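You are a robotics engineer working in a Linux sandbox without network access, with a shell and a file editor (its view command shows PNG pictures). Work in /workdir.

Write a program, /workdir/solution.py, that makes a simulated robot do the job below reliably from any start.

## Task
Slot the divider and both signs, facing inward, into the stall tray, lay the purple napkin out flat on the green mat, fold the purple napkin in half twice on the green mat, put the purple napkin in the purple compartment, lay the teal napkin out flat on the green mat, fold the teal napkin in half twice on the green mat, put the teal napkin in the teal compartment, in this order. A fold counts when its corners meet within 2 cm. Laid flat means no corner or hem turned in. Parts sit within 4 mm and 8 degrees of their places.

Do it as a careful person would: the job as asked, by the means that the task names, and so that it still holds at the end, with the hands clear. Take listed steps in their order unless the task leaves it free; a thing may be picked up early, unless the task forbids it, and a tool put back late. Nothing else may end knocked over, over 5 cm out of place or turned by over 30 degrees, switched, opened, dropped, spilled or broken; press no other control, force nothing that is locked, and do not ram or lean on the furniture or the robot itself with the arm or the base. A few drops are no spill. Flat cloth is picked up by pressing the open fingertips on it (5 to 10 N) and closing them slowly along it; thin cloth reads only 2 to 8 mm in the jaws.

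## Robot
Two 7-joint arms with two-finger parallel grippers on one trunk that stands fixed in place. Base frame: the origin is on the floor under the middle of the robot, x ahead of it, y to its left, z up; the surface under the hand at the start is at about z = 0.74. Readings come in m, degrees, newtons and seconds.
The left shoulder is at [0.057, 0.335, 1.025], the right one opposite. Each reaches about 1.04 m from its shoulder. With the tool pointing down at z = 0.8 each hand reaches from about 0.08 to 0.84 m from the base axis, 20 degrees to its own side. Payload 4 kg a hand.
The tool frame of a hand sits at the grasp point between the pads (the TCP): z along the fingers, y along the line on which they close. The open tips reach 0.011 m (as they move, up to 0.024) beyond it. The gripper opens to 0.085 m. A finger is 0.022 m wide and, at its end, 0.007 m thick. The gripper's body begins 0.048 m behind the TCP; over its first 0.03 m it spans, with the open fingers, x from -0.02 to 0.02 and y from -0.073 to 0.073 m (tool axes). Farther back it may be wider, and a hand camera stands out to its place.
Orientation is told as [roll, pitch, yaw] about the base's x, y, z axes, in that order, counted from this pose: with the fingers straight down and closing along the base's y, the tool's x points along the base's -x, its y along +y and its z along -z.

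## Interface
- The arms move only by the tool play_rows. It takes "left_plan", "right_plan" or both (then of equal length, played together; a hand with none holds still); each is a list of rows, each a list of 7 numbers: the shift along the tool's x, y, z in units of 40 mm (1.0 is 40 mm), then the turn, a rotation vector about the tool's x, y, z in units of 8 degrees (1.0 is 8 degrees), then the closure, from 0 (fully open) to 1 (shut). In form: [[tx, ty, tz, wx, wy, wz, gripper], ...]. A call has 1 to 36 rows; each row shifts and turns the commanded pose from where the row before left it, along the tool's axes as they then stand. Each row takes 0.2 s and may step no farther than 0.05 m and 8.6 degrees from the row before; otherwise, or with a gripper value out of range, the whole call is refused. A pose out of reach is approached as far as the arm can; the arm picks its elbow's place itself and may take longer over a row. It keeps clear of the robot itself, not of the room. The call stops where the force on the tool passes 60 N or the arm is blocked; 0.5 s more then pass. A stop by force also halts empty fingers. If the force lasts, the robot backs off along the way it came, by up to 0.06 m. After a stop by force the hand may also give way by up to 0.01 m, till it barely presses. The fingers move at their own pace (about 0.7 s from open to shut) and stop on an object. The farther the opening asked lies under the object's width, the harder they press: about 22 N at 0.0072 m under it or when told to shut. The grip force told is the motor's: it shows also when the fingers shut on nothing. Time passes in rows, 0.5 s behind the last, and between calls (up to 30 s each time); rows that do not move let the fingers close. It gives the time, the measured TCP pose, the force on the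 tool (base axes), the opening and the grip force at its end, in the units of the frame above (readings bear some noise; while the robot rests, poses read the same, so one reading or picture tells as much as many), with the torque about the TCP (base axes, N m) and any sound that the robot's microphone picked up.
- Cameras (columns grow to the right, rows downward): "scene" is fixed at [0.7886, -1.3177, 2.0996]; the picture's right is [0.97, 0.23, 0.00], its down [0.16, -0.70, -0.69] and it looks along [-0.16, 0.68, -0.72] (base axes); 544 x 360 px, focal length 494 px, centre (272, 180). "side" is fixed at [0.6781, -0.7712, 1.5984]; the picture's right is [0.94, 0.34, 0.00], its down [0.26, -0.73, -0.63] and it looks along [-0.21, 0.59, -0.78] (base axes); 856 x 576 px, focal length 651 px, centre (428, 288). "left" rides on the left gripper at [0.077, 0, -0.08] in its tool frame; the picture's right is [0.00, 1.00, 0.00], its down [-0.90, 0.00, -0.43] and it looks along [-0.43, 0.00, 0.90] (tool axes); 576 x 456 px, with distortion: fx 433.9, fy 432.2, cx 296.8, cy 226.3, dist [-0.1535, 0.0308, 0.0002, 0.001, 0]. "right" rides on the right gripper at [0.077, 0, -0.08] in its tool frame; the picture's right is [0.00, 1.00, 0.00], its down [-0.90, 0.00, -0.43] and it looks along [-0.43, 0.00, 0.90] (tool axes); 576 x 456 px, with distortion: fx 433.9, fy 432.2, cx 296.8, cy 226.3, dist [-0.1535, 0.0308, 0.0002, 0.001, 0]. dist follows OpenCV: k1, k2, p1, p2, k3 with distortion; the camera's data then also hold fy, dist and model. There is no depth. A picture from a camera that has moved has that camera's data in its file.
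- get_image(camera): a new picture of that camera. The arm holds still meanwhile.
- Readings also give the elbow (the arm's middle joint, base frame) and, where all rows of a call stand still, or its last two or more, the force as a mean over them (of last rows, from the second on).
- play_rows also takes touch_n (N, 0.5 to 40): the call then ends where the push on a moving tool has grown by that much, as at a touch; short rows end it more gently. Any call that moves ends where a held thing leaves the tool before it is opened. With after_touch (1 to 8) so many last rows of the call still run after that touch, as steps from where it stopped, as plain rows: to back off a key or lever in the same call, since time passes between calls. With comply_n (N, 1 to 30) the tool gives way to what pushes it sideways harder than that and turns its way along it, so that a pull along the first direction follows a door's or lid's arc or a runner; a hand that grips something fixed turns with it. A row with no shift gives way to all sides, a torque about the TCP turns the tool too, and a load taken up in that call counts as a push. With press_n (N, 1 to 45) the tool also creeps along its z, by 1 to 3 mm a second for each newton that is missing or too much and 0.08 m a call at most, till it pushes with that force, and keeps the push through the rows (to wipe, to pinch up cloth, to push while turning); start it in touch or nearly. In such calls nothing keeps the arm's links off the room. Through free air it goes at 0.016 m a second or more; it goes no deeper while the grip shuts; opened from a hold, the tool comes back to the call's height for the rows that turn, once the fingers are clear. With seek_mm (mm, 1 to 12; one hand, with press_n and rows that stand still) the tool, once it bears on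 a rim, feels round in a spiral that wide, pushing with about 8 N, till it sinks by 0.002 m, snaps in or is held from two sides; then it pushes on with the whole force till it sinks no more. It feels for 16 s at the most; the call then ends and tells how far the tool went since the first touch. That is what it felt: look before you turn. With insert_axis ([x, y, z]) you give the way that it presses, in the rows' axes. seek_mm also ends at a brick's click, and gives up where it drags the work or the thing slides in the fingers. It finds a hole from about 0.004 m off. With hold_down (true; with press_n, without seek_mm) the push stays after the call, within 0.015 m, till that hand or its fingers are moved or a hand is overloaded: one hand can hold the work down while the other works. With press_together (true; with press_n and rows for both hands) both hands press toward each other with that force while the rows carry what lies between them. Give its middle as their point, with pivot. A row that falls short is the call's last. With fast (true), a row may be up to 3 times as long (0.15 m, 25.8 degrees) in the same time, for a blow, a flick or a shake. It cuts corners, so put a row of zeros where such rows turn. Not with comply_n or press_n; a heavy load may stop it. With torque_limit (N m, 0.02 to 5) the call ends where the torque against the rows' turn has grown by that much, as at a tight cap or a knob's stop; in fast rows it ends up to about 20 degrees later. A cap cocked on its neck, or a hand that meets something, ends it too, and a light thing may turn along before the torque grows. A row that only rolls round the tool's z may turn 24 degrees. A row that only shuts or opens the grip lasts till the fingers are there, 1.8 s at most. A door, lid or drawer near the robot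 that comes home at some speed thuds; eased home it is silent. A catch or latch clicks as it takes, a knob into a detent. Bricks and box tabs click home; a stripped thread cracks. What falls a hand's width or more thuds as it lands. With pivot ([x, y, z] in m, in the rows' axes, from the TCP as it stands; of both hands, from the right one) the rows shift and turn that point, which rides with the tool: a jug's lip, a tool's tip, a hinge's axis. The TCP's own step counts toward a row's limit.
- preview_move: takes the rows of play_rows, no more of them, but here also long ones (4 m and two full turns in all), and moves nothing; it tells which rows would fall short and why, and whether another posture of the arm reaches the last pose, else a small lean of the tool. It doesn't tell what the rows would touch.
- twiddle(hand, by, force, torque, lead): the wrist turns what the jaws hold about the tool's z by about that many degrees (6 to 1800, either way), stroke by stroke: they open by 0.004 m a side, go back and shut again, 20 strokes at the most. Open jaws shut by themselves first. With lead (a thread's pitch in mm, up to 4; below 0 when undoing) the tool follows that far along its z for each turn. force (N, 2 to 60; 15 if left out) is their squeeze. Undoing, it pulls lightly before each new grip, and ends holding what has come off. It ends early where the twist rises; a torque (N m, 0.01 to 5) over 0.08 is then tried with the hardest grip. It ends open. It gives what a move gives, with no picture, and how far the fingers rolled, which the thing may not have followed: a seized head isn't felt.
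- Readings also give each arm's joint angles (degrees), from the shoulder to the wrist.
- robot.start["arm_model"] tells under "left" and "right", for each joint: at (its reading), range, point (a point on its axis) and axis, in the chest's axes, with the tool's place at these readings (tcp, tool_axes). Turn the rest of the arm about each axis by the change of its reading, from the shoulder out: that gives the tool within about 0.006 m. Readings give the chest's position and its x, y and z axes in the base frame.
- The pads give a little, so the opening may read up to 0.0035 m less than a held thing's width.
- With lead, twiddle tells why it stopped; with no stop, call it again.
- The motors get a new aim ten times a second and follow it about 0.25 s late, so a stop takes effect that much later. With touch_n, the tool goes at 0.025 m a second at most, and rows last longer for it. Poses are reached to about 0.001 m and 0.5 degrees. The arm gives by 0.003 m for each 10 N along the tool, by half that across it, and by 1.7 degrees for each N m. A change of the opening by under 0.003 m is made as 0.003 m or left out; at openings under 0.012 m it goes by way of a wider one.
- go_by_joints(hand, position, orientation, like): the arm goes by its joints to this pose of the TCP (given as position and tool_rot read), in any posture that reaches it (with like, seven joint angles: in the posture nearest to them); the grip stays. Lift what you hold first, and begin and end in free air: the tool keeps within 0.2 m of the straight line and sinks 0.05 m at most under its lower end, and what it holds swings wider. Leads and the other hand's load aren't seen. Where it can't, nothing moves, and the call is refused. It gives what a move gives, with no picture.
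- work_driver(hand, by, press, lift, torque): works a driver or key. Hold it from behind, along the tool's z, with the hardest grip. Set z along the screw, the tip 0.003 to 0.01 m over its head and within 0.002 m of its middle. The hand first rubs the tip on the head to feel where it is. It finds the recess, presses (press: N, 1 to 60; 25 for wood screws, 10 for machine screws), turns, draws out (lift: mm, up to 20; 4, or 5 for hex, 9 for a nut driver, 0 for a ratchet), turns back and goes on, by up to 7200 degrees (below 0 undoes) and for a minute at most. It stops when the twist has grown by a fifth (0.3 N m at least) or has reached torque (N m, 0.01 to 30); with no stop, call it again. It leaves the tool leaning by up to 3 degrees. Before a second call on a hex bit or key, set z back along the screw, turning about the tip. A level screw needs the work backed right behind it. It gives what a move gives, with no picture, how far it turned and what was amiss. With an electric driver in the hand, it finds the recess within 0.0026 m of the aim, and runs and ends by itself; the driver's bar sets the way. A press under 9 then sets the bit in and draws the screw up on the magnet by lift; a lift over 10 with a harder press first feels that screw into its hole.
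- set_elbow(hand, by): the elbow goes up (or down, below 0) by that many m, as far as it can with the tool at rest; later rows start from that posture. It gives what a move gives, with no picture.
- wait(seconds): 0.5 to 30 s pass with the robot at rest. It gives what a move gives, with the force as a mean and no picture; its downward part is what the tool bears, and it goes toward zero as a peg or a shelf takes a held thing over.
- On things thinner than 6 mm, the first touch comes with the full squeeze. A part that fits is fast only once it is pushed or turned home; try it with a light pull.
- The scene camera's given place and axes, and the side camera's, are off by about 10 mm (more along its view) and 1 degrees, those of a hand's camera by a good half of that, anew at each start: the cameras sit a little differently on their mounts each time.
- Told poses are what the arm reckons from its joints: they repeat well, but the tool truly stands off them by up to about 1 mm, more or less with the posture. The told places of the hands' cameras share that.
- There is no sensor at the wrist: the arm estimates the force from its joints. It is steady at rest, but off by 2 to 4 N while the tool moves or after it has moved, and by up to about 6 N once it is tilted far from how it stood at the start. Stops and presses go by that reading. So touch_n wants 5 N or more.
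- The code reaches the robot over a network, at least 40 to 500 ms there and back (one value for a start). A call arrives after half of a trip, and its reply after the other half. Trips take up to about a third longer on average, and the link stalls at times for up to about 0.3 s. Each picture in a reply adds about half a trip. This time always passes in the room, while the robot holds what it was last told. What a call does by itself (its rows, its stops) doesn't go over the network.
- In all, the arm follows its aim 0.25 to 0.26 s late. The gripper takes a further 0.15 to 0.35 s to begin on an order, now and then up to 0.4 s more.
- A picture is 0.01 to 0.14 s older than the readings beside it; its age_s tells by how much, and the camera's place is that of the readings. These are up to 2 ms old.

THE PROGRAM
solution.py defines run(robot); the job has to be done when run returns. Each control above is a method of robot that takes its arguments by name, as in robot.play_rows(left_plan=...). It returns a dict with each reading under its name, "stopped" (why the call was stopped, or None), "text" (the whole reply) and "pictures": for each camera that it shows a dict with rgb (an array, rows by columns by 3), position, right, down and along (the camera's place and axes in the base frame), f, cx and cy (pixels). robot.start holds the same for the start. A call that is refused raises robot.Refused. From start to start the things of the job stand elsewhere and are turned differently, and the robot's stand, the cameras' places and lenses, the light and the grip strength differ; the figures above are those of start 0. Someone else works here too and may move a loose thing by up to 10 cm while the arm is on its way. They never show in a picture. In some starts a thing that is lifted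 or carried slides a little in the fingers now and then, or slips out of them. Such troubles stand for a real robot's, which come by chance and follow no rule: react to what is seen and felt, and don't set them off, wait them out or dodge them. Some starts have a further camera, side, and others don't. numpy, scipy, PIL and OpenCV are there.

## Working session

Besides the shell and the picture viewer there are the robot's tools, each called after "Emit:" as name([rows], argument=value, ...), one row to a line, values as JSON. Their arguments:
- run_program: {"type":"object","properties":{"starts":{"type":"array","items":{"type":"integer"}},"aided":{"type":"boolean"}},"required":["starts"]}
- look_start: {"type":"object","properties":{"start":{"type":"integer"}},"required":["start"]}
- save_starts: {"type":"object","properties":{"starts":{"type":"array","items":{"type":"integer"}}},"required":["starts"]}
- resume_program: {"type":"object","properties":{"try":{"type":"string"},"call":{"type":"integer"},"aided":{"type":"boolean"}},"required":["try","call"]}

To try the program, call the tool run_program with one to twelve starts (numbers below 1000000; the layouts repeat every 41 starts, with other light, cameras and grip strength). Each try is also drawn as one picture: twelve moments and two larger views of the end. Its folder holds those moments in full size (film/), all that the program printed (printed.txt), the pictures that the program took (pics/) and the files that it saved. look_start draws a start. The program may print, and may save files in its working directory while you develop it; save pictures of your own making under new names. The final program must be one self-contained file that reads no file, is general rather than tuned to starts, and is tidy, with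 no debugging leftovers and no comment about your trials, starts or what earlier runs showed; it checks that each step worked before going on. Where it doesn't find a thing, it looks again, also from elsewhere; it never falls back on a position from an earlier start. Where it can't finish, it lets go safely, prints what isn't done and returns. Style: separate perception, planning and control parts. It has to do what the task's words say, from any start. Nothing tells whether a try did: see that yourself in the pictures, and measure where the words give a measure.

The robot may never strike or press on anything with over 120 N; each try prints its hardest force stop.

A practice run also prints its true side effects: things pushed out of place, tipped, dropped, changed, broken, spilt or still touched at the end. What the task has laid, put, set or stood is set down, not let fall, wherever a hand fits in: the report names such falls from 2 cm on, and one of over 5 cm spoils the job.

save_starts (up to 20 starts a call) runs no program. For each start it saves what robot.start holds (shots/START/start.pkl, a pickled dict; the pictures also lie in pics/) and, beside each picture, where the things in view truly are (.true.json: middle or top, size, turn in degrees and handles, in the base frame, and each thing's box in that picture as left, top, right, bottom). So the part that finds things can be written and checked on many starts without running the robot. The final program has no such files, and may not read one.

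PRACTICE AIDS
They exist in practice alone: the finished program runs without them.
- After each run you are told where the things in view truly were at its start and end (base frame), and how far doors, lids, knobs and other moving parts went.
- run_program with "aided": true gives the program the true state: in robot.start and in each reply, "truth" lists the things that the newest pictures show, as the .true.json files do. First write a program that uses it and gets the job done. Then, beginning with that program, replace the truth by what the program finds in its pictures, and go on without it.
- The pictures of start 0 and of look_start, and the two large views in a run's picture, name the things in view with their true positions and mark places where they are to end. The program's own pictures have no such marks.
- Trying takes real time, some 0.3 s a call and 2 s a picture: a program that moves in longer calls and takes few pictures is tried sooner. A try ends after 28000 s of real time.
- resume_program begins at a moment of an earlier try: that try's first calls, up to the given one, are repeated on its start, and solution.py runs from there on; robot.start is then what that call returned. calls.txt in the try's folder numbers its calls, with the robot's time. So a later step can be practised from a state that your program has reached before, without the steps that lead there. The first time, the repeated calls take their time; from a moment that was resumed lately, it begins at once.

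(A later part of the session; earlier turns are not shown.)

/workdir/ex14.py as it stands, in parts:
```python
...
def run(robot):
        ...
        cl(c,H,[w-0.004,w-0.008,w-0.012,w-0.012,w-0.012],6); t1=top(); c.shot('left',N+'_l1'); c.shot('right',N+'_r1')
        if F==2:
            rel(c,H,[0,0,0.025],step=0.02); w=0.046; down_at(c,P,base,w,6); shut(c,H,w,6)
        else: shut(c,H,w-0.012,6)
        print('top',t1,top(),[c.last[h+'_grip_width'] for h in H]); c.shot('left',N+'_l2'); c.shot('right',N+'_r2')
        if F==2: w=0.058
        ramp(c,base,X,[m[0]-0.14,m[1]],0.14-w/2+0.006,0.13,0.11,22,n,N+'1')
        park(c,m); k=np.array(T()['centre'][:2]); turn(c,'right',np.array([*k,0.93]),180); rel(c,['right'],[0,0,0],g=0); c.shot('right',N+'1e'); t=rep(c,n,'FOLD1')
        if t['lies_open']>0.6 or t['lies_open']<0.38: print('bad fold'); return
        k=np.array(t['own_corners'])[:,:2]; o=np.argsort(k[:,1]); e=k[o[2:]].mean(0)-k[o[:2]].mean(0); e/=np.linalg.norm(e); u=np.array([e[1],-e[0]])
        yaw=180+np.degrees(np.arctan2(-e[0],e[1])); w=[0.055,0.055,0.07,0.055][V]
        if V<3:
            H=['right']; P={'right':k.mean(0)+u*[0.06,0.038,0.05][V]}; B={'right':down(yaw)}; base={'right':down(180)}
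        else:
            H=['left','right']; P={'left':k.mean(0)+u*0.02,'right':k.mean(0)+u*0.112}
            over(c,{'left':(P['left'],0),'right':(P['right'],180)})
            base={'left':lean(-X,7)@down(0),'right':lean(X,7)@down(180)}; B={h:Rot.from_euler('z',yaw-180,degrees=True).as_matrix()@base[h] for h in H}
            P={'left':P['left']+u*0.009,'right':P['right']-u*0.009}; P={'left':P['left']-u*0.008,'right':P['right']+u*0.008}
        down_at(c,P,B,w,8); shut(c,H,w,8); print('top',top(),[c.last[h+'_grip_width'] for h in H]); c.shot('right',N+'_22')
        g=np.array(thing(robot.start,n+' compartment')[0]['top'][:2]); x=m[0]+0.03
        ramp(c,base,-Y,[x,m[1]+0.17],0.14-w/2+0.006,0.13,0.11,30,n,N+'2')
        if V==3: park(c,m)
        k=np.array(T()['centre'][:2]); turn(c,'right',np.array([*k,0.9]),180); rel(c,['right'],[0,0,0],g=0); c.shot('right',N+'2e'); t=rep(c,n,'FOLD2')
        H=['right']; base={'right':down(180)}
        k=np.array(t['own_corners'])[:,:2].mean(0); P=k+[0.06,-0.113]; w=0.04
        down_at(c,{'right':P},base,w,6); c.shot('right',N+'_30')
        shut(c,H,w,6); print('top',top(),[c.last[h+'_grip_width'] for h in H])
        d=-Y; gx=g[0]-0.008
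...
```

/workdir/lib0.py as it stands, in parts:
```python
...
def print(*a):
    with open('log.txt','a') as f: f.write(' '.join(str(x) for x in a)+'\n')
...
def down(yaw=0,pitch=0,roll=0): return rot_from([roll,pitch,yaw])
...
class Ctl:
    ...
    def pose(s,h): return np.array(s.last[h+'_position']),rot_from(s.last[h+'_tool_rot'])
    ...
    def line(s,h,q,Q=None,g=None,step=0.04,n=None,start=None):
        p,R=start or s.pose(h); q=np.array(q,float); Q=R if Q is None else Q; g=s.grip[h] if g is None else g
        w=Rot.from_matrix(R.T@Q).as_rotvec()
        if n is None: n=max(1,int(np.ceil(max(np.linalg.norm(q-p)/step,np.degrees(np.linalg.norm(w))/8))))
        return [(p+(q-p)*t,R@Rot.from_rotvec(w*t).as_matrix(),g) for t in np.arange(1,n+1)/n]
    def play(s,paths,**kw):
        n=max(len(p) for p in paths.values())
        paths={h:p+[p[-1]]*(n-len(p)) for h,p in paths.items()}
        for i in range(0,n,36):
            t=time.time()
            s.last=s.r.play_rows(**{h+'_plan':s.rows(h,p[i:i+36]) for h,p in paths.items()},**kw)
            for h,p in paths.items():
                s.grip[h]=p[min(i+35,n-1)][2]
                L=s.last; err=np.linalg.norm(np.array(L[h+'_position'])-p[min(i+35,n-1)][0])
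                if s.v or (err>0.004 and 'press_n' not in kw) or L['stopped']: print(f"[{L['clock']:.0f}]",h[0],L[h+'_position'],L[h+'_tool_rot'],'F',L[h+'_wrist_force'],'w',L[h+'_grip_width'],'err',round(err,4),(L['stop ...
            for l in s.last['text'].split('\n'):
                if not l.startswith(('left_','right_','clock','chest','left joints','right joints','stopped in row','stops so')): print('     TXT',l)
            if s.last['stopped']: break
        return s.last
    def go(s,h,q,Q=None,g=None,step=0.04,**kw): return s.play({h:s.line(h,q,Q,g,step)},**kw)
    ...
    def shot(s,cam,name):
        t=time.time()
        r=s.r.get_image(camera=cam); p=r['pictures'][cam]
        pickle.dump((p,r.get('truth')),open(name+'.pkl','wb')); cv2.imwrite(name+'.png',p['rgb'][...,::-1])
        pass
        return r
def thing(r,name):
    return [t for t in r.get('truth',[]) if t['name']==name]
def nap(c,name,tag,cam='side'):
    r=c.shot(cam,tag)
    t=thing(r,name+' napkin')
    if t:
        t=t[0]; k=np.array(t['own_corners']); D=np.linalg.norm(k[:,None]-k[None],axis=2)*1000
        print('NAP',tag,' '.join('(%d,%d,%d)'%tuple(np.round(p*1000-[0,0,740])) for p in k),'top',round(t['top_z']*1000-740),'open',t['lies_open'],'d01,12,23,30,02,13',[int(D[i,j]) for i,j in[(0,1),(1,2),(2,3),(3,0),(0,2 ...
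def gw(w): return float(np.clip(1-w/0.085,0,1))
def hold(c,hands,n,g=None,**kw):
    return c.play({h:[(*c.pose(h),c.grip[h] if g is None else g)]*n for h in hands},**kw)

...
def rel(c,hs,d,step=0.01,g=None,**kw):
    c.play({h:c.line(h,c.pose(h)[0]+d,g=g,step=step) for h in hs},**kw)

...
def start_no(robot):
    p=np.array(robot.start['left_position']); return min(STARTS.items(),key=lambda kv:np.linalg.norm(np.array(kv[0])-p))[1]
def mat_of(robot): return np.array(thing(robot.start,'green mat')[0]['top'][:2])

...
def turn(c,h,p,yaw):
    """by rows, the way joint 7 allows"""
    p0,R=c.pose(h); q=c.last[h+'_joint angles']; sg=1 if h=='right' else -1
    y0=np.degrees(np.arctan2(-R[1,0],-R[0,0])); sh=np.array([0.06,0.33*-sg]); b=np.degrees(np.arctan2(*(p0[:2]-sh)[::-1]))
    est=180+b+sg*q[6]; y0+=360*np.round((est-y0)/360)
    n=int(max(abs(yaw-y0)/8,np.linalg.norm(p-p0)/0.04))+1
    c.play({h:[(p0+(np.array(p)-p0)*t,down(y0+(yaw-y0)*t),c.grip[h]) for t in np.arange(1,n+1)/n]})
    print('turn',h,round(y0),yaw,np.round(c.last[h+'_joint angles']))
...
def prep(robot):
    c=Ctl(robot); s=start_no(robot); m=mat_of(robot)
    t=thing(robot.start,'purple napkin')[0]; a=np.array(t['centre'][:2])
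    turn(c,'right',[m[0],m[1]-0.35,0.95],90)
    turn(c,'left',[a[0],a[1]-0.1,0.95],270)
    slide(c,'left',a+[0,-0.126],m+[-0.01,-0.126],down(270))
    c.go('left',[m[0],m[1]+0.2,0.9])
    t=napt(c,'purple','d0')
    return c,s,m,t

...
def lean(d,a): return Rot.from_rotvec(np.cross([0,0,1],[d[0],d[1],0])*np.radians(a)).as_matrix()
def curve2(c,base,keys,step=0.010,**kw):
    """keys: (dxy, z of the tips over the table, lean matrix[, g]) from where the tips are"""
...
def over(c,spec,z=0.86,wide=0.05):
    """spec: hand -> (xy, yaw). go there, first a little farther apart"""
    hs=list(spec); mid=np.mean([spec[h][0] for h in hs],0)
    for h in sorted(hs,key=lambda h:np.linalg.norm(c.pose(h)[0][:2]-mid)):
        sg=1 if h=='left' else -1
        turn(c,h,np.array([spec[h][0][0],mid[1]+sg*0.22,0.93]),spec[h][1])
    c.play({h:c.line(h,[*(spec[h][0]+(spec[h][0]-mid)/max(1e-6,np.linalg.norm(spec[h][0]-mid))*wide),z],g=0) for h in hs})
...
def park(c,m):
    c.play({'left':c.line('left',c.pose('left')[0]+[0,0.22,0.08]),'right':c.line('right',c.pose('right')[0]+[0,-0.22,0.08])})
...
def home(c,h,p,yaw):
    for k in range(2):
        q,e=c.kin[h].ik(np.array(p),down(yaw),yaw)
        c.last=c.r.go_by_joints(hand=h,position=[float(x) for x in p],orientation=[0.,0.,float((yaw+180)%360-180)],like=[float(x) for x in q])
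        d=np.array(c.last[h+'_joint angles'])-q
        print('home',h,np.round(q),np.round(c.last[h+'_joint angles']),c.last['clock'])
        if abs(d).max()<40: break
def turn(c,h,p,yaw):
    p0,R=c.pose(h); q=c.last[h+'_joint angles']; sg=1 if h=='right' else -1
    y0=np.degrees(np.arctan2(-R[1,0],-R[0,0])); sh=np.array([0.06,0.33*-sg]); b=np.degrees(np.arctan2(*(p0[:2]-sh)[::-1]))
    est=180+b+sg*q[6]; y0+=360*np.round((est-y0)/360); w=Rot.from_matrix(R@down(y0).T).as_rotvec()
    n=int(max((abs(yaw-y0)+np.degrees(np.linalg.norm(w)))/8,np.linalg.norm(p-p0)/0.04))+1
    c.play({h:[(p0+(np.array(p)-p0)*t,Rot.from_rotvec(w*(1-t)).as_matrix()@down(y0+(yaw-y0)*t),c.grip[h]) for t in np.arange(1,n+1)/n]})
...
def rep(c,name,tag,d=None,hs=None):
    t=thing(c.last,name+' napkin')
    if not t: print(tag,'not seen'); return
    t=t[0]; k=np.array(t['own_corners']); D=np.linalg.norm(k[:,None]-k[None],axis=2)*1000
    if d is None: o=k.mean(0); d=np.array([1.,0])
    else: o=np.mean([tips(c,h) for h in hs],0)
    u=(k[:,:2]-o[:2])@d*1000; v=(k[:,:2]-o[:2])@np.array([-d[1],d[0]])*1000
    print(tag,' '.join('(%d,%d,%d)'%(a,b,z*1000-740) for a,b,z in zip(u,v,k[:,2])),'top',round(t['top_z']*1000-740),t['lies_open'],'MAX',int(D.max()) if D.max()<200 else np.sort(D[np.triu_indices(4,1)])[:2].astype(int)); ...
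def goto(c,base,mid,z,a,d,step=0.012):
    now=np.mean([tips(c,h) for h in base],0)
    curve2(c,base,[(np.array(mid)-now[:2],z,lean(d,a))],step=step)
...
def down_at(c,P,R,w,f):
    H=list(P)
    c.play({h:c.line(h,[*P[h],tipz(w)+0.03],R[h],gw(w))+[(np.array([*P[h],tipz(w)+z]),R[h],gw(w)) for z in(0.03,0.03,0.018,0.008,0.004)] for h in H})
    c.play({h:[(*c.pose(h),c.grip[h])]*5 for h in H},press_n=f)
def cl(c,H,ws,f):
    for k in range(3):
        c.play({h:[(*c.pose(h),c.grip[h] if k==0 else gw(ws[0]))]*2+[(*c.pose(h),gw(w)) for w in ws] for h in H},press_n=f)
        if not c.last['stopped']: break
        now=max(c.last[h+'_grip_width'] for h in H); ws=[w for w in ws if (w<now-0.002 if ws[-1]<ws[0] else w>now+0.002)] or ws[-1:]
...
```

```bash
cd /workdir
python3 - <<'EOF'
s=open('lib0.py').read()
s=s.replace("if s.v or (err>0.004 and 'press_n' not in kw) or L['stopped']:","if s.v or (err>0.012 and 'press_n' not in kw) or (L['stopped'] and 'held thing' not in L['stopped']):")
s=s.replace("print('     TXT',l)","print('     TXT',l[:60])")
s+='''
SG={'left':1,'right':-1}; YW={'left':270,'right':90}; X=np.array([1.,0]); Y=np.array([0,1.])
def Rz(a): return Rot.from_euler('z',a,degrees=True).as_matrix()
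def sq(c,n,tag):
    t=thing(c.last,n+' napkin')
    if not t: print(tag,'unseen'); return
    k=np.array(t[0]['own_corners'])[:,:2]; e=[np.linalg.norm(k[i]-k[(i+1)%4])*1000 for i in range(4)]; d=k[3]-k[0]+k[2]-k[1]; a=np.degrees(np.arctan2(d[1],d[0]))
    if tag: print(tag,np.round((k.mean(0)-mat_of(c.r))*1000).astype(int),'rot %.1f'%a,np.round(e).astype(int),t[0]['lies_open'])
    return k.mean(0),a
def shut(c,H,w,f,dw=0.004):
    cl(c,H,list(np.arange(w-dw,0.003,-dw))+[0]*(2+int(dw>0.01)*2),f); return [c.last[h+'_grip_width'] for h in H]
def ramp(c,base,d,start,L,r1,r2,a,name,tag,step=0.012):
    H=list(base); K=lambda s,z,a:(d*s,z,lean(d,a))
    curve2(c,{h:c.pose(h)[1] for h in H},[K(0,0.06,0),K(0,L+0.022,0)],step=0.015)
    goto(c,base,start,L+0.022,a,d,step=0.02); hold(c,H,2)
    w=[c.last[h+'_grip_width'] for h in H]
    if min(w)<0.001: print('  w',w)
    curve2(c,base,[K(0,L+0.008,a),K(r1,L-0.04,a),K(r1+r2,0.008,a)],step=step)
    rel(c,H,[0,0,0],g=gw(0.014)); rel(c,H,[*(d*0.025),0.004],step=0.006)
    curve2(c,base,[K(0.005,0.04,a/2),K(0,0.13,0)],step=0.03)
def pull(c,h,a,b,R,f=9,step=0.012):
    down_at(c,{h:a},{h:R},0.085,f)
    c.play({h:[(*c.pose(h),0)]*3+c.line(h,[*b,c.pose(h)[0][2]],R,step=step)},press_n=f)
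    rel(c,[h],[0,0,0.06],step=0.04)
'''
open('lib0.py','w').write(s)
EOF
cat > ex16.py <<'EOF'
SS=[20,21,22,23,24,25,27,28,29,31,32,33]
@safe
def run(robot):
    c=Ctl(robot); s=start_no(robot); m=mat_of(robot); i=SS.index(s)
    a=np.array(thing(robot.start,'purple napkin')[0]['centre'][:2]); fy=m[1]-np.clip(m[1],-0.05,0.05)
    home(c,'right',[m[0]+0.1,m[1]-0.3,1.08],90); home(c,'left',[a[0]+0.13,a[1],1.08],270)
    c.shot('right','cr0'); c.shot('left','cl0'); c.shot('scene','cs0')
    turn(c,'right',np.array([m[0]+0.1,m[1]-0.15,0.98]),180); c.shot('right','cr1')
    turn(c,'right',np.array([m[0]+0.05,m[1]-0.15,1.0]),250); c.shot('right','cr2')
    turn(c,'right',np.array([m[0],m[1]-0.35,1.0]),90)
    turn(c,'left',np.array([m[0]+0.1,m[1]+0.2,0.98]),170); c.shot('left','cl1')
    turn(c,'left',np.array([a[0]+0.03,a[1]-0.1,0.96]),270); c.shot('left','cl2')
    for j,n in enumerate(('purple','teal')):
        F=(i+2*j)%4; V=(i//4+j+i%4)%3
        if V==2 and m[1]>0.08: V=0
        print('#',n,'F',F,'V',V); N=n[0]
        T=lambda:thing(c.last,n+' napkin')[0]; top=lambda:round(T()['top_z']*1000-740)
        if n=='teal':
            turn(c,'left',np.array([m[0]+0.2,m[1]+0.325,0.95]),180); c.shot('left','t00')
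            a,r=sq(c,n,''); off=X*(-0.14+0.010)
            pull(c,'left',a+off,np.array([m[0]+0.012,a[1]])+off,lean(X,4)@down(180)); sq(c,n,'leg1')
            turn(c,'left',np.array([m[0],a[1]-0.1,0.9]),270)
        c.shot('left',N+'01'); a,r=sq(c,n,''); R=Rz(r)
        down_at(c,{'left':a-R[:2,1]*0.128},{'left':down(270+r)},0.085,9)
        c.play({'left':[(*c.pose('left'),0)]*3+c.line('left',[m[0]-0.01,fy-0.128,c.pose('left')[0][2]],down(270),step=0.012)},press_n=9)
        rel(c,['left'],[0,0,0.06],step=0.04); c.go('left',[m[0],fy+0.1,1.0]); c.shot('left',N+'02'); ctr,r=sq(c,n,'slid'); e=Rz(r)[:2,1]
        H=['left','right']; w,dw=[(0.030,0.012),(0.030,0.1),(0.042,0.1),(0.056,0.1)][F]
        P={h:ctr+e*0.118*SG[h] for h in H}; over(c,{h:(P[h],YW[h]) for h in H},wide=0)
        base={h:down(YW[h]+r) for h in H}; tot=0
        for k in range(3):
            down_at(c,P,base,w,10); ws=shut(c,H,w,10,dw); tot+=w; print('pinch',w,top(),ws)
            if min(ws)>0.0005: break
            rel(c,H,[0,0,0.002],g=gw(0.014)); rel(c,H,[0,0,0.035],step=0.02); w=0.056; dw=0.1
        ramp(c,base,Rz(r)[:2,0],[m[0]-0.14,fy],0.14-tot/2+0.006,0.13,0.11,22,n,N+'1')
        park(c,m); k=np.array(T()['centre'][:2]); turn(c,'right',np.array([*k,0.93]),180); rel(c,['right'],[0,0,0],g=0); c.shot('right',N+'1e'); t=rep(c,n,'FOLD1')
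        if t['lies_open']>0.6 or t['lies_open']<0.3: print('bad fold'); return
        k=np.array(t['own_corners'])[:,:2]; o=np.argsort(k[:,1]); e=k[o[2:]].mean(0)-k[o[:2]].mean(0); e/=np.linalg.norm(e); u=np.array([e[1],-e[0]])
        yaw=180+np.degrees(np.arctan2(-e[0],e[1])); w=0.056; dw=[0.1,0.004,0.1][V]
        if V<2:
            H=['right']; P={'right':k.mean(0)+u*0.055}; B={'right':down(yaw)}; base={'right':down(180)}
        else:
            H=['left','right']; P={'left':k.mean(0)+u*0.021,'right':k.mean(0)+u*0.111}
            over(c,{'left':(P['left'],0),'right':(P['right'],180)})
            base={'left':lean(-X,7)@down(0),'right':lean(X,7)@down(180)}; B={h:Rz(yaw-180)@base[h] for h in H}
        down_at(c,P,B,w,9); ws=shut(c,H,w,9,dw); print('pinch2',top(),ws); c.shot('right',N+'_22')
        g=np.array(thing(robot.start,n+' compartment')[0]['top'][:2]); x=m[0]+0.03
        ramp(c,base,-Y,[x,m[1]+0.17],0.14-w/2+0.006,0.13,0.11,30,n,N+'2')
        if V==2: park(c,m)
        k=np.array(T()['centre'][:2]); turn(c,'right',np.array([*k,0.9]),180); rel(c,['right'],[0,0,0],g=0); c.shot('right',N+'2e'); t=rep(c,n,'FOLD2')
        k=np.array(t['own_corners'])[:,:2]; D=np.linalg.norm(k[:,None]-k[None],axis=2).max(); H=['right']
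        if 0.012<D<0.04:
            q=k.mean(0); dg=np.array([1,-1])/2**.5
            if i%2: moves=[(135,q-dg*0.04,q+dg*(0.004+0.012-0.011),0.024)]
            else: moves=[(180,q+[-0.04,-0.008],q+[0.005-0.011,-0.008],0.010),(90,q+[0.012,0.04],q+[0.012,0.011-0.005],0.010)]
            for yw,p0,p1,ww in moves:
                turn(c,'right',np.array([*p0,0.82]),yw); down_at(c,{'right':p0},{'right':down(yw)},ww,5)
                c.play({'right':[(*c.pose('right'),gw(ww))]*2+c.line('right',[*p1,c.pose('right')[0][2]],step=0.005)+c.line('right',[*(p0*.5+p1*.5),c.pose('right')[0][2]],step=0.01,start=(np.array([*p1,c.pose('right')[0][2]]),down(yw)))},press_n=5)
                rel(c,H,[0,0,0.06],step=0.04); rep(c,n,'  square%d'%yw)
            turn(c,'right',np.array([*(q+[0.05,-0.06]),0.9]),180); c.shot('right',N+'2f'); t=T()
        base={'right':down(180)}
        k=np.array(t['own_corners'])[:,:2].mean(0); P=k+[0.06,-0.113]; w=0.04
        down_at(c,{'right':P},base,w,8); c.shot('right',N+'_30')
        print('pinch3',shut(c,H,w,8,0.1 if j else 0.004))
        d=-Y; gx=g[0]-0.002
        goto(c,base,P,0.15,0,d); goto(c,base,[gx,g[1]+0.14],0.135,15,d,step=0.02); goto(c,base,[gx,g[1]+0.07],0.12,15,d); goto(c,base,[gx,g[1]+0.01],0.06,15,d)
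        goto(c,base,[gx,g[1]-0.02],0.045,15,d); goto(c,base,[gx,g[1]-0.044],0.014,8,d)
        rel(c,H,[0,0,0],g=gw(0.014)); goto(c,base,[gx,g[1]-0.048],0.06,0,d)
        c.go('right',[g[0]-0.01,g[1],0.93],down(180),0); c.shot('right',N+'_33'); t=rep(c,n,'FINAL'); print(np.round(np.array(t['centre'][:2])-g,3))
        turn(c,'right',np.array([m[0],m[1]-0.35,1.0]),90)
EOF
cat lib0.py ex16.py > solution.py
```

```text
(no output)
```

Emit:
run_program(starts=[20,21,22,23,24,25,27,28,29,31,32,33], aided=true)

```text
start 20: the program ran to its end; ended at 297 s after 140 calls; force stops 0; side effects: none; picture: runs/020_start20/film.png
truly, at the start (base frame, m): plywood divider middle [0.708, -0.056, 0.767], turned -84.0 degrees; stall sign middle [0.659, -0.013, 0.776], turned -84.0 degrees; stall sign middle [0.67, -0.108, 0.776], turned -84.0 degrees; purple napkin middle [0.42, 0.34, 0.74], its own corners [[0.28, 0.48, 0.74], [0.28, 0.2, 0.74], [0.56, 0.2, 0.74], [0.56, 0.48, 0.74]], 100% lying open; green mat top [0.45, 0.015, 0.74], turned -90.0 degrees; purple compartment top [0.381, -0.32, 0.745], turned -90.0 degrees; teal napkin middle [0.72, 0.34, 0.74], its own corners [[0.58, 0.48, 0.74], [0.58, 0.2, 0.74], [0.86, 0.2, 0.74], [0.86, 0.48, 0.74]], 100% lying open; teal compartment top [0.572, -0.32, 0.745], turned -90.0 degrees; stall tray middle [0.485, -0.32, 0.757], turned -90.0 degrees
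truly, at the end (base frame, m): plywood divider middle [0.708, -0.056, 0.767], turned -84.0 degrees; stall sign middle [0.659, -0.013, 0.776], turned -84.0 degrees; stall sign middle [0.67, -0.108, 0.776], turned -84.0 degrees; purple napkin middle [0.382, -0.33, 0.751], its own corners [[0.314, -0.272, 0.747], [0.323, -0.274, 0.745], [0.314, -0.267, 0.746], [0.315, -0.273, 0.746]], 21% lying open; green mat top [0.45, 0.015, 0.74], turned -90.0 degrees; purple compartment top [0.381, -0.32, 0.745], turned -90.0 degrees; teal napkin middle [0.469, 0.012, 0.749], its own corners [[0.484, 0.104, 0.759], [0.517, 0.049, 0.74], [0.521, 0.048, 0.764], [0.507, 0.05, 0.766]], 16% lying open; teal compartment top [0.572, -0.32, 0.745], turned -90.0 degrees; stall tray middle [0.485, -0.32, 0.757], turned -90.0 degrees; sign block middle [0.686, -0.058, 0.75], turned -84.0 degrees

start 21: the program ran to its end; ended at 315 s after 131 calls; force stops 0; side effects: none; picture: runs/020_start21/film.png
truly, at the start (base frame, m): plywood divider middle [0.712, -0.062, 0.767], turned -90.0 degrees; stall sign middle [0.668, -0.014, 0.776], turned -90.0 degrees; stall sign middle [0.668, -0.11, 0.776], turned -90.0 degrees; purple napkin middle [0.42, 0.34, 0.74], its own corners [[0.28, 0.48, 0.74], [0.28, 0.2, 0.74], [0.56, 0.2, 0.74], [0.56, 0.48, 0.74]], 100% lying open; green mat top [0.45, 0.015, 0.74], turned -90.0 degrees; purple compartment top [0.38, -0.32, 0.745], turned -90.0 degrees; teal napkin middle [0.72, 0.34, 0.74], its own corners [[0.58, 0.48, 0.74], [0.58, 0.2, 0.74], [0.86, 0.2, 0.74], [0.86, 0.48, 0.74]], 100% lying open; teal compartment top [0.571, -0.32, 0.745], turned -90.0 degrees; sign block middle [0.69, -0.062, 0.75], turned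 -90.0 degrees; stall tray middle [0.485, -0.32, 0.757], turned -90.0 degrees
truly, at the end (base frame, m): plywood divider middle [0.712, -0.062, 0.767], turned -90.0 degrees; stall sign middle [0.668, -0.014, 0.776], turned -90.0 degrees; stall sign middle [0.668, -0.11, 0.776], turned -90.0 degrees; purple napkin middle [0.379, -0.329, 0.752], its own corners [[0.307, -0.275, 0.746], [0.323, -0.268, 0.745], [0.315, -0.265, 0.746], [0.322, -0.262, 0.746]], 21% lying open; green mat top [0.45, 0.015, 0.74], turned -90.0 degrees; purple compartment top [0.38, -0.32, 0.745], turned -90.0 degrees; teal napkin middle [0.567, -0.33, 0.749], its own corners [[0.487, -0.295, 0.748], [0.511, -0.27, 0.745], [0.503, -0.267, 0.746], [0.501, -0.273, 0.746]], 19% lying open; teal compartment top [0.571, -0.32, 0.745], turned -90.0 degrees; stall tray middle [0.485, -0.32, 0.757], turned -90.0 degrees; sign block middle [0.69, -0.062, 0.75], turned -90.0 degrees

start 22: the program ran to its end; ended at 156 s after 75 calls; force stops 0; side effects: none; picture: runs/020_start22/film.png
truly, at the start (base frame, m): plywood divider middle [0.715, -0.147, 0.767], turned -87.0 degrees; stall sign middle [0.669, -0.101, 0.776], turned -87.0 degrees; stall sign middle [0.673, -0.197, 0.776], turned -87.0 degrees; purple napkin middle [0.433, 0.24, 0.74], its own corners [[0.294, 0.381, 0.74], [0.292, 0.101, 0.74], [0.572, 0.099, 0.74], [0.574, 0.379, 0.74]], 100% lying open; green mat top [0.45, -0.085, 0.74], turned -90.0 degrees; purple compartment top [0.38, -0.42, 0.745], turned -90.0 degrees; teal napkin middle [0.72, 0.24, 0.74], its own corners [[0.58, 0.38, 0.74], [0.58, 0.1, 0.74], [0.86, 0.1, 0.74], [0.86, 0.38, 0.74]], 100% lying open; teal compartment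 top [0.571, -0.42, 0.745], turned -90.0 degrees; stall tray middle [0.485, -0.42, 0.757], turned -90.0 degrees
truly, at the end (base frame, m): plywood divider middle [0.715, -0.147, 0.767], turned -87.0 degrees; stall sign middle [0.669, -0.101, 0.776], turned -87.0 degrees; stall sign middle [0.673, -0.197, 0.776], turned -87.0 degrees; purple napkin middle [0.456, -0.112, 0.748], its own corners [[0.403, -0.048, 0.744], [0.401, -0.071, 0.74], [0.4, -0.044, 0.742], [0.398, -0.06, 0.741]], 15% lying open; green mat top [0.45, -0.085, 0.74], turned -90.0 degrees; purple compartment top [0.38, -0.42, 0.745], turned -90.0 degrees; teal napkin middle [0.72, 0.24, 0.74], its own corners [[0.58, 0.38, 0.74], [0.58, 0.1, 0.74], [0.86, 0.1, 0.74], [0.86, 0.38, 0.74]], 100% lying open; teal compartment top [0.571, -0.42, 0.745], turned -90.0 degrees; sign block middle [0.693, -0.148, 0.75], turned -87.0 degrees; stall tray middle [0.485, -0.42, 0.757], turned -90.0 degrees

start 23: the program ran to its end; ended at 280 s after 127 calls; force stops 0; side effects: none; picture: runs/020_start23/film.png
truly, at the start (base frame, m): plywood divider middle [0.662, -0.045, 0.767], turned -90.0 degrees; stall sign middle [0.618, 0.003, 0.776], turned -90.0 degrees; stall sign middle [0.618, -0.093, 0.776], turned -90.0 degrees; purple napkin middle [0.382, 0.347, 0.74], its own corners [[0.245, 0.49, 0.74], [0.239, 0.21, 0.74], [0.519, 0.204, 0.74], [0.525, 0.484, 0.74]], 100% lying open; green mat top [0.4, 0.015, 0.74], turned -90.0 degrees; purple compartment top [0.33, -0.32, 0.745], turned -90.0 degrees; teal napkin middle [0.67, 0.34, 0.74], its own corners [[0.53, 0.48, 0.74], [0.53, 0.2, 0.74], [0.81, 0.2, 0.74], [0.81, 0.48, 0.74]], 100% lying open; teal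 compartment top [0.521, -0.32, 0.745], turned -90.0 degrees; sign block middle [0.64, -0.045, 0.75], turned -90.0 degrees; stall tray middle [0.435, -0.32, 0.757], turned -90.0 degrees
truly, at the end (base frame, m): plywood divider middle [0.662, -0.045, 0.767], turned -90.0 degrees; stall sign middle [0.618, 0.003, 0.776], turned -90.0 degrees; stall sign middle [0.618, -0.093, 0.776], turned -90.0 degrees; purple napkin middle [0.5, -0.125, 0.753], its own corners [[0.411, -0.141, 0.765], [0.524, -0.125, 0.74], [0.492, -0.115, 0.74], [0.541, -0.118, 0.756]], 12% lying open; green mat top [0.4, 0.015, 0.74], turned -90.0 degrees; purple compartment top [0.33, -0.32, 0.745], turned -90.0 degrees; teal napkin middle [0.4, 0.01, 0.758], its own corners [[0.428, 0.029, 0.772], [0.33, 0.061, 0.74], [0.474, 0.083, 0.74], [0.437, 0.032, 0.764]], 21% lying open; teal compartment top [0.521, -0.32, 0.745], turned -90.0 degrees; stall tray middle [0.435, -0.32, 0.757], turned -90.0 degrees

start 24: the program ran to its end; ended at 325 s after 143 calls; force stops 0; side effects: none; picture: runs/020_start24/film.png
truly, at the start (base frame, m): plywood divider middle [0.664, -0.108, 0.767], turned -95.0 degrees; stall sign middle [0.624, -0.057, 0.776], turned -95.0 degrees; stall sign middle [0.616, -0.153, 0.776], turned -95.0 degrees; purple napkin middle [0.37, 0.29, 0.74], its own corners [[0.23, 0.43, 0.74], [0.23, 0.15, 0.74], [0.51, 0.15, 0.74], [0.51, 0.43, 0.74]], 100% lying open; green mat top [0.4, -0.035, 0.74], turned -90.0 degrees; purple compartment top [0.33, -0.37, 0.745], turned -90.0 degrees; teal napkin middle [0.67, 0.29, 0.74], its own corners [[0.53, 0.43, 0.74], [0.53, 0.15, 0.74], [0.81, 0.15, 0.74], [0.81, 0.43, 0.74]], 100% lying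 open; teal compartment top [0.521, -0.37, 0.745], turned -90.0 degrees; sign block middle [0.642, -0.107, 0.75], turned -95.0 degrees; stall tray middle [0.435, -0.37, 0.757], turned -90.0 degrees
truly, at the end (base frame, m): plywood divider middle [0.664, -0.108, 0.767], turned -95.0 degrees; stall sign middle [0.624, -0.057, 0.776], turned -95.0 degrees; stall sign middle [0.616, -0.153, 0.776], turned -95.0 degrees; purple napkin middle [0.331, -0.381, 0.75], its own corners [[0.261, -0.32, 0.745], [0.269, -0.319, 0.745], [0.267, -0.321, 0.745], [0.271, -0.318, 0.746]], 21% lying open; green mat top [0.4, -0.035, 0.74], turned -90.0 degrees; purple compartment top [0.331, -0.37, 0.745], turned -90.0 degrees; teal napkin middle [0.408, -0.018, 0.74], its own corners [[0.34, 0.12, 0.74], [0.35, -0.153, 0.74], [0.498, -0.118, 0.74], [0.484, 0.091, 0.74]], 49% lying open; teal compartment top [0.522, -0.37, 0.745], turned -90.0 degrees; stall tray middle [0.435, -0.37, 0.757], turned -90.0 degrees; sign block middle [0.642, -0.107, 0.75], turned -95.0 degrees

start 25: the program ran to its end; ended at 338 s after 136 calls; force stops 0; side effects: none; picture: runs/020_start25/film.png
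truly, at the start (base frame, m): plywood divider middle [0.659, -0.101, 0.767], turned -97.0 degrees; stall sign middle [0.622, -0.048, 0.776], turned -97.0 degrees; stall sign middle [0.61, -0.143, 0.776], turned -97.0 degrees; purple napkin middle [0.36, 0.292, 0.74], its own corners [[0.219, 0.432, 0.74], [0.22, 0.152, 0.74], [0.5, 0.153, 0.74], [0.499, 0.433, 0.74]], 100% lying open; green mat top [0.4, -0.035, 0.74], turned -90.0 degrees; purple compartment top [0.331, -0.37, 0.745], turned -90.0 degrees; teal napkin middle [0.67, 0.29, 0.74], its own corners [[0.53, 0.43, 0.74], [0.53, 0.15, 0.74], [0.81, 0.15, 0.74], [0.81, 0.43, 0.74]], 100% lying open; teal compartment top [0.522, -0.37, 0.745], turned -90.0 degrees; sign block middle [0.638, -0.098, 0.75], turned -97.0 degrees; stall tray middle [0.435, -0.37, 0.757], turned -90.0 degrees
truly, at the end (base frame, m): plywood divider middle [0.659, -0.101, 0.767], turned -97.0 degrees; stall sign middle [0.622, -0.048, 0.776], turned -97.0 degrees; stall sign middle [0.61, -0.143, 0.776], turned -97.0 degrees; purple napkin middle [0.332, -0.372, 0.749], its own corners [[0.255, -0.329, 0.746], [0.264, -0.317, 0.745], [0.258, -0.316, 0.746], [0.259, -0.326, 0.746]], 22% lying open; green mat top [0.4, -0.035, 0.74], turned -90.0 degrees; purple compartment top [0.331, -0.37, 0.745], turned -90.0 degrees; teal napkin middle [0.416, -0.084, 0.75], its own corners [[0.351, -0.002, 0.74], [0.414, -0.055, 0.74], [0.391, -0.039, 0.743], [0.42, -0.031, 0.745]], 19% lying open; teal compartment top [0.522, -0.37, 0.745], turned -90.0 degrees; stall tray middle [0.435, -0.37, 0.757], turned -90.0 degrees; sign block middle [0.638, -0.098, 0.75], turned -97.0 degrees

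start 27: the program ran to its end; ended at 355 s after 161 calls; force stops 0; side effects: none; picture: runs/020_start27/film.png
truly, at the start (base frame, m): plywood divider middle [0.659, 0.002, 0.767], turned -93.0 degrees; stall sign middle [0.617, 0.053, 0.776], turned -93.0 degrees; stall sign middle [0.612, -0.043, 0.776], turned -93.0 degrees; purple napkin middle [0.37, 0.39, 0.74], its own corners [[0.23, 0.53, 0.74], [0.23, 0.25, 0.74], [0.51, 0.25, 0.74], [0.51, 0.53, 0.74]], 100% lying open; green mat top [0.4, 0.065, 0.74], turned -90.0 degrees; purple compartment top [0.33, -0.27, 0.745], turned -90.0 degrees; teal napkin middle [0.67, 0.39, 0.74], its own corners [[0.53, 0.53, 0.74], [0.53, 0.25, 0.74], [0.81, 0.25, 0.74], [0.81, 0.53, 0.74]], 100% lying open; teal compartment top [0.521, -0.27, 0.745], turned -90.0 degrees; stall tray middle [0.435, -0.27, 0.757], turned -90.0 degrees
truly, at the end (base frame, m): plywood divider middle [0.659, 0.002, 0.767], turned -93.0 degrees; stall sign middle [0.617, 0.053, 0.776], turned -93.0 degrees; stall sign middle [0.612, -0.043, 0.776], turned -93.0 degrees; purple napkin middle [0.311, -0.28, 0.749], its own corners [[0.274, -0.206, 0.746], [0.296, -0.215, 0.745], [0.276, -0.208, 0.745], [0.289, -0.202, 0.745]], 16% lying open; green mat top [0.4, 0.065, 0.74], turned -90.0 degrees; purple compartment top [0.33, -0.27, 0.745], turned -90.0 degrees; teal napkin middle [0.521, -0.279, 0.752], its own corners [[0.455, -0.221, 0.745], [0.479, -0.213, 0.745], [0.462, -0.209, 0.745], [0.476, -0.207, 0.746]], 22% lying open; teal compartment top [0.521, -0.27, 0.745], turned -90.0 degrees; stall tray middle [0.435, -0.27, 0.757], turned -90.0 degrees; sign block middle [0.637, 0.003, 0.75],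 turned -93.0 degrees

start 28: the program ran to its end; ended at 310 s after 132 calls; force stops 0; side effects: none; picture: runs/020_start28/film.png
truly, at the start (base frame, m): plywood divider middle [0.718, -0.052, 0.767], turned -95.0 degrees; stall sign middle [0.678, 0.0, 0.776], turned -95.0 degrees; stall sign middle [0.67, -0.096, 0.776], turned -95.0 degrees; purple napkin middle [0.397, 0.333, 0.74], its own corners [[0.253, 0.469, 0.74], [0.261, 0.189, 0.74], [0.541, 0.197, 0.74], [0.533, 0.477, 0.74]], 100% lying open; green mat top [0.45, 0.015, 0.74], turned -90.0 degrees; purple compartment top [0.381, -0.32, 0.745], turned -90.0 degrees; teal napkin middle [0.72, 0.34, 0.74], its own corners [[0.58, 0.48, 0.74], [0.58, 0.2, 0.74], [0.86, 0.2, 0.74], [0.86, 0.48, 0.74]], 100% lying open; teal compartment top [0.572, -0.32, 0.745], turned -90.0 degrees; stall tray middle [0.485, -0.32, 0.757], turned -90.0 degrees; sign block middle [0.696, -0.05, 0.75], turned -95.0 degrees
truly, at the end (base frame, m): plywood divider middle [0.718, -0.052, 0.767], turned -95.0 degrees; stall sign middle [0.678, 0.0, 0.776], turned -95.0 degrees; stall sign middle [0.67, -0.096, 0.776], turned -95.0 degrees; purple napkin middle [0.379, -0.331, 0.749], its own corners [[0.309, -0.27, 0.746], [0.317, -0.277, 0.745], [0.313, -0.276, 0.746], [0.322, -0.267, 0.745]], 19% lying open; green mat top [0.45, 0.015, 0.74], turned -90.0 degrees; purple compartment top [0.381, -0.32, 0.745], turned -90.0 degrees; teal napkin middle [0.472, -0.015, 0.743], its own corners [[0.408, 0.051, 0.742], [0.403, 0.037, 0.74], [0.404, 0.047, 0.741], [0.41, 0.047, 0.741]], 23% lying open; teal compartment top [0.572, -0.32, 0.745], turned -90.0 degrees; sign block middle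 [0.696, -0.05, 0.75], turned -95.0 degrees; stall tray middle [0.485, -0.32, 0.757], turned -90.0 degrees

start 29: the program ran to its end; ended at 158 s after 65 calls; force stops 0; side effects: none; picture: runs/020_start29/film.png
truly, at the start (base frame, m): plywood divider middle [0.662, 0.005, 0.767], turned -90.0 degrees; stall sign middle [0.618, 0.053, 0.776], turned -90.0 degrees; stall sign middle [0.618, -0.043, 0.776], turned -90.0 degrees; purple napkin middle [0.37, 0.39, 0.74], its own corners [[0.23, 0.53, 0.74], [0.23, 0.25, 0.74], [0.51, 0.25, 0.74], [0.51, 0.53, 0.74]], 100% lying open; green mat top [0.4, 0.065, 0.74], turned -90.0 degrees; purple compartment top [0.33, -0.27, 0.745], turned -90.0 degrees; teal napkin middle [0.67, 0.39, 0.74], its own corners [[0.53, 0.53, 0.74], [0.53, 0.25, 0.74], [0.81, 0.25, 0.74], [0.81, 0.53, 0.74]], 100% lying open; teal compartment top [0.521, -0.27, 0.745], turned -90.0 degrees; stall tray middle [0.435, -0.27, 0.757], turned -90.0 degrees; sign block middle [0.64, 0.005, 0.75], turned -90.0 degrees
truly, at the end (base frame, m): plywood divider middle [0.662, 0.005, 0.767], turned -90.0 degrees; stall sign middle [0.618, 0.053, 0.776], turned -90.0 degrees; stall sign middle [0.618, -0.043, 0.776], turned -90.0 degrees; purple napkin middle [0.425, 0.037, 0.743], its own corners [[0.356, 0.096, 0.742], [0.359, 0.086, 0.741], [0.361, 0.109, 0.741], [0.36, 0.095, 0.741]], 25% lying open; green mat top [0.4, 0.065, 0.74], turned -90.0 degrees; purple compartment top [0.33, -0.27, 0.745], turned -90.0 degrees; teal napkin middle [0.67, 0.39, 0.74], its own corners [[0.53, 0.53, 0.74], [0.53, 0.25, 0.74], [0.81, 0.25, 0.74], [0.81, 0.53, 0.74]], 100% lying open; teal compartment top [0.521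, -0.27, 0.745], turned -90.0 degrees; sign block middle [0.64, 0.005, 0.75], turned -90.0 degrees; stall tray middle [0.435, -0.27, 0.757], turned -90.0 degrees

start 31: the program ran to its end; ended at 291 s after 134 calls; force stops 0; side effects: none; picture: runs/020_start31/film.png
truly, at the start (base frame, m): plywood divider middle [0.662, 0.005, 0.767], turned -90.0 degrees; stall sign middle [0.618, 0.053, 0.776], turned -90.0 degrees; stall sign middle [0.618, -0.043, 0.776], turned -90.0 degrees; purple napkin middle [0.37, 0.39, 0.74], its own corners [[0.23, 0.53, 0.74], [0.23, 0.25, 0.74], [0.51, 0.25, 0.74], [0.51, 0.53, 0.74]], 100% lying open; green mat top [0.4, 0.065, 0.74], turned -90.0 degrees; purple compartment top [0.33, -0.27, 0.745], turned -90.0 degrees; teal napkin middle [0.67, 0.39, 0.74], its own corners [[0.53, 0.53, 0.74], [0.53, 0.25, 0.74], [0.81, 0.25, 0.74], [0.81, 0.53, 0.74]], 100% lying open; teal compartment top [0.521, -0.27, 0.745], turned -90.0 degrees; stall tray middle [0.435, -0.27, 0.757], turned -90.0 degrees
truly, at the end (base frame, m): plywood divider middle [0.662, 0.005, 0.767], turned -90.0 degrees; stall sign middle [0.618, 0.053, 0.776], turned -90.0 degrees; stall sign middle [0.618, -0.043, 0.776], turned -90.0 degrees; purple napkin middle [0.333, -0.276, 0.749], its own corners [[0.268, -0.214, 0.756], [0.266, -0.222, 0.745], [0.263, -0.221, 0.746], [0.278, -0.209, 0.749]], 22% lying open; green mat top [0.4, 0.065, 0.74], turned -90.0 degrees; purple compartment top [0.33, -0.27, 0.745], turned -90.0 degrees; teal napkin middle [0.521, -0.279, 0.75], its own corners [[0.455, -0.224, 0.747], [0.451, -0.231, 0.745], [0.444, -0.228, 0.746], [0.45, -0.231, 0.746]], 20% lying open; teal compartment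 top [0.521, -0.27, 0.745], turned -90.0 degrees; stall tray middle [0.435, -0.27, 0.757], turned -90.0 degrees; sign block middle [0.64, 0.005, 0.75], turned -90.0 degrees

start 32: the program ran to its end; ended at 296 s after 125 calls; force stops 0; side effects: none; picture: runs/020_start32/film.png
truly, at the start (base frame, m): plywood divider middle [0.662, -0.095, 0.767], turned -90.0 degrees; stall sign middle [0.618, -0.047, 0.776], turned -90.0 degrees; stall sign middle [0.618, -0.143, 0.776], turned -90.0 degrees; purple napkin middle [0.37, 0.29, 0.74], its own corners [[0.23, 0.43, 0.74], [0.23, 0.15, 0.74], [0.51, 0.15, 0.74], [0.51, 0.43, 0.74]], 100% lying open; green mat top [0.4, -0.035, 0.74], turned -90.0 degrees; purple compartment top [0.331, -0.37, 0.745], turned -90.0 degrees; teal napkin middle [0.67, 0.29, 0.74], its own corners [[0.53, 0.43, 0.74], [0.53, 0.15, 0.74], [0.81, 0.15, 0.74], [0.81, 0.43, 0.74]], 100% lying open; teal compartment top [0.522, -0.37, 0.745], turned -90.0 degrees; sign block middle [0.64, -0.095, 0.75], turned -90.0 degrees; stall tray middle [0.435, -0.37, 0.757], turned -90.0 degrees
truly, at the end (base frame, m): plywood divider middle [0.662, -0.095, 0.767], turned -90.0 degrees; stall sign middle [0.618, -0.047, 0.776], turned -90.0 degrees; stall sign middle [0.618, -0.143, 0.776], turned -90.0 degrees; purple napkin middle [0.334, -0.364, 0.754], its own corners [[0.26, -0.326, 0.747], [0.296, -0.299, 0.745], [0.319, -0.278, 0.76], [0.326, -0.278, 0.761]], 22% lying open; green mat top [0.4, -0.035, 0.74], turned -90.0 degrees; purple compartment top [0.331, -0.37, 0.745], turned -90.0 degrees; teal napkin middle [0.428, -0.066, 0.743], its own corners [[0.36, -0.003, 0.742], [0.361, -0.01,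 0.74], [0.362, -0.008, 0.741], [0.376, 0.008, 0.741]], 24% lying open; teal compartment top [0.522, -0.37, 0.745], turned -90.0 degrees; sign block middle [0.64, -0.095, 0.75], turned -90.0 degrees; stall tray middle [0.435, -0.37, 0.757], turned -90.0 degrees

start 33: the program ran to its end; ended at 318 s after 144 calls; force stops 0; side effects: none; picture: runs/020_start33/film.png
truly, at the start (base frame, m): plywood divider middle [0.662, -0.095, 0.767], turned -90.0 degrees; stall sign middle [0.618, -0.047, 0.776], turned -90.0 degrees; stall sign middle [0.618, -0.143, 0.776], turned -90.0 degrees; purple napkin middle [0.37, 0.29, 0.74], its own corners [[0.23, 0.43, 0.74], [0.23, 0.15, 0.74], [0.51, 0.15, 0.74], [0.51, 0.43, 0.74]], 100% lying open; green mat top [0.4, -0.035, 0.74], turned -90.0 degrees; purple compartment top [0.33, -0.37, 0.745], turned -90.0 degrees; teal napkin middle [0.67, 0.29, 0.74], its own corners [[0.53, 0.43, 0.74], [0.53, 0.15, 0.74], [0.81, 0.15, 0.74], [0.81, 0.43, 0.74]], 100% lying open; teal compartment top [0.521, -0.37, 0.745], turned -90.0 degrees; sign block middle [0.64, -0.095, 0.75], turned -90.0 degrees; stall tray middle [0.435, -0.37, 0.757], turned -90.0 degrees
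truly, at the end (base frame, m): plywood divider middle [0.662, -0.095, 0.767], turned -90.0 degrees; stall sign middle [0.618, -0.047, 0.776], turned -90.0 degrees; stall sign middle [0.618, -0.143, 0.776], turned -90.0 degrees; purple napkin middle [0.313, -0.343, 0.757], its own corners [[0.255, -0.325, 0.745], [0.276, -0.31, 0.758], [0.258, -0.278, 0.757], [0.348, -0.248, 0.779]], 21% lying open; green mat top [0.4, -0.035, 0.74], turned -90.0 degrees; purple compartment top [0.33, -0.37, 0.745], turned -90.0 degrees; teal napkin middle [0.519, -0.38, 0.751], its own corners [[0.453, -0.321, 0.746], [0.47, -0.316, 0.745], [0.455, -0.316, 0.745], [0.458, -0.32, 0.746]], 23% lying open; teal compartment top [0.521, -0.37, 0.745], turned -90.0 degrees; stall tray middle [0.435, -0.37, 0.757], turned -90.0 degrees
```

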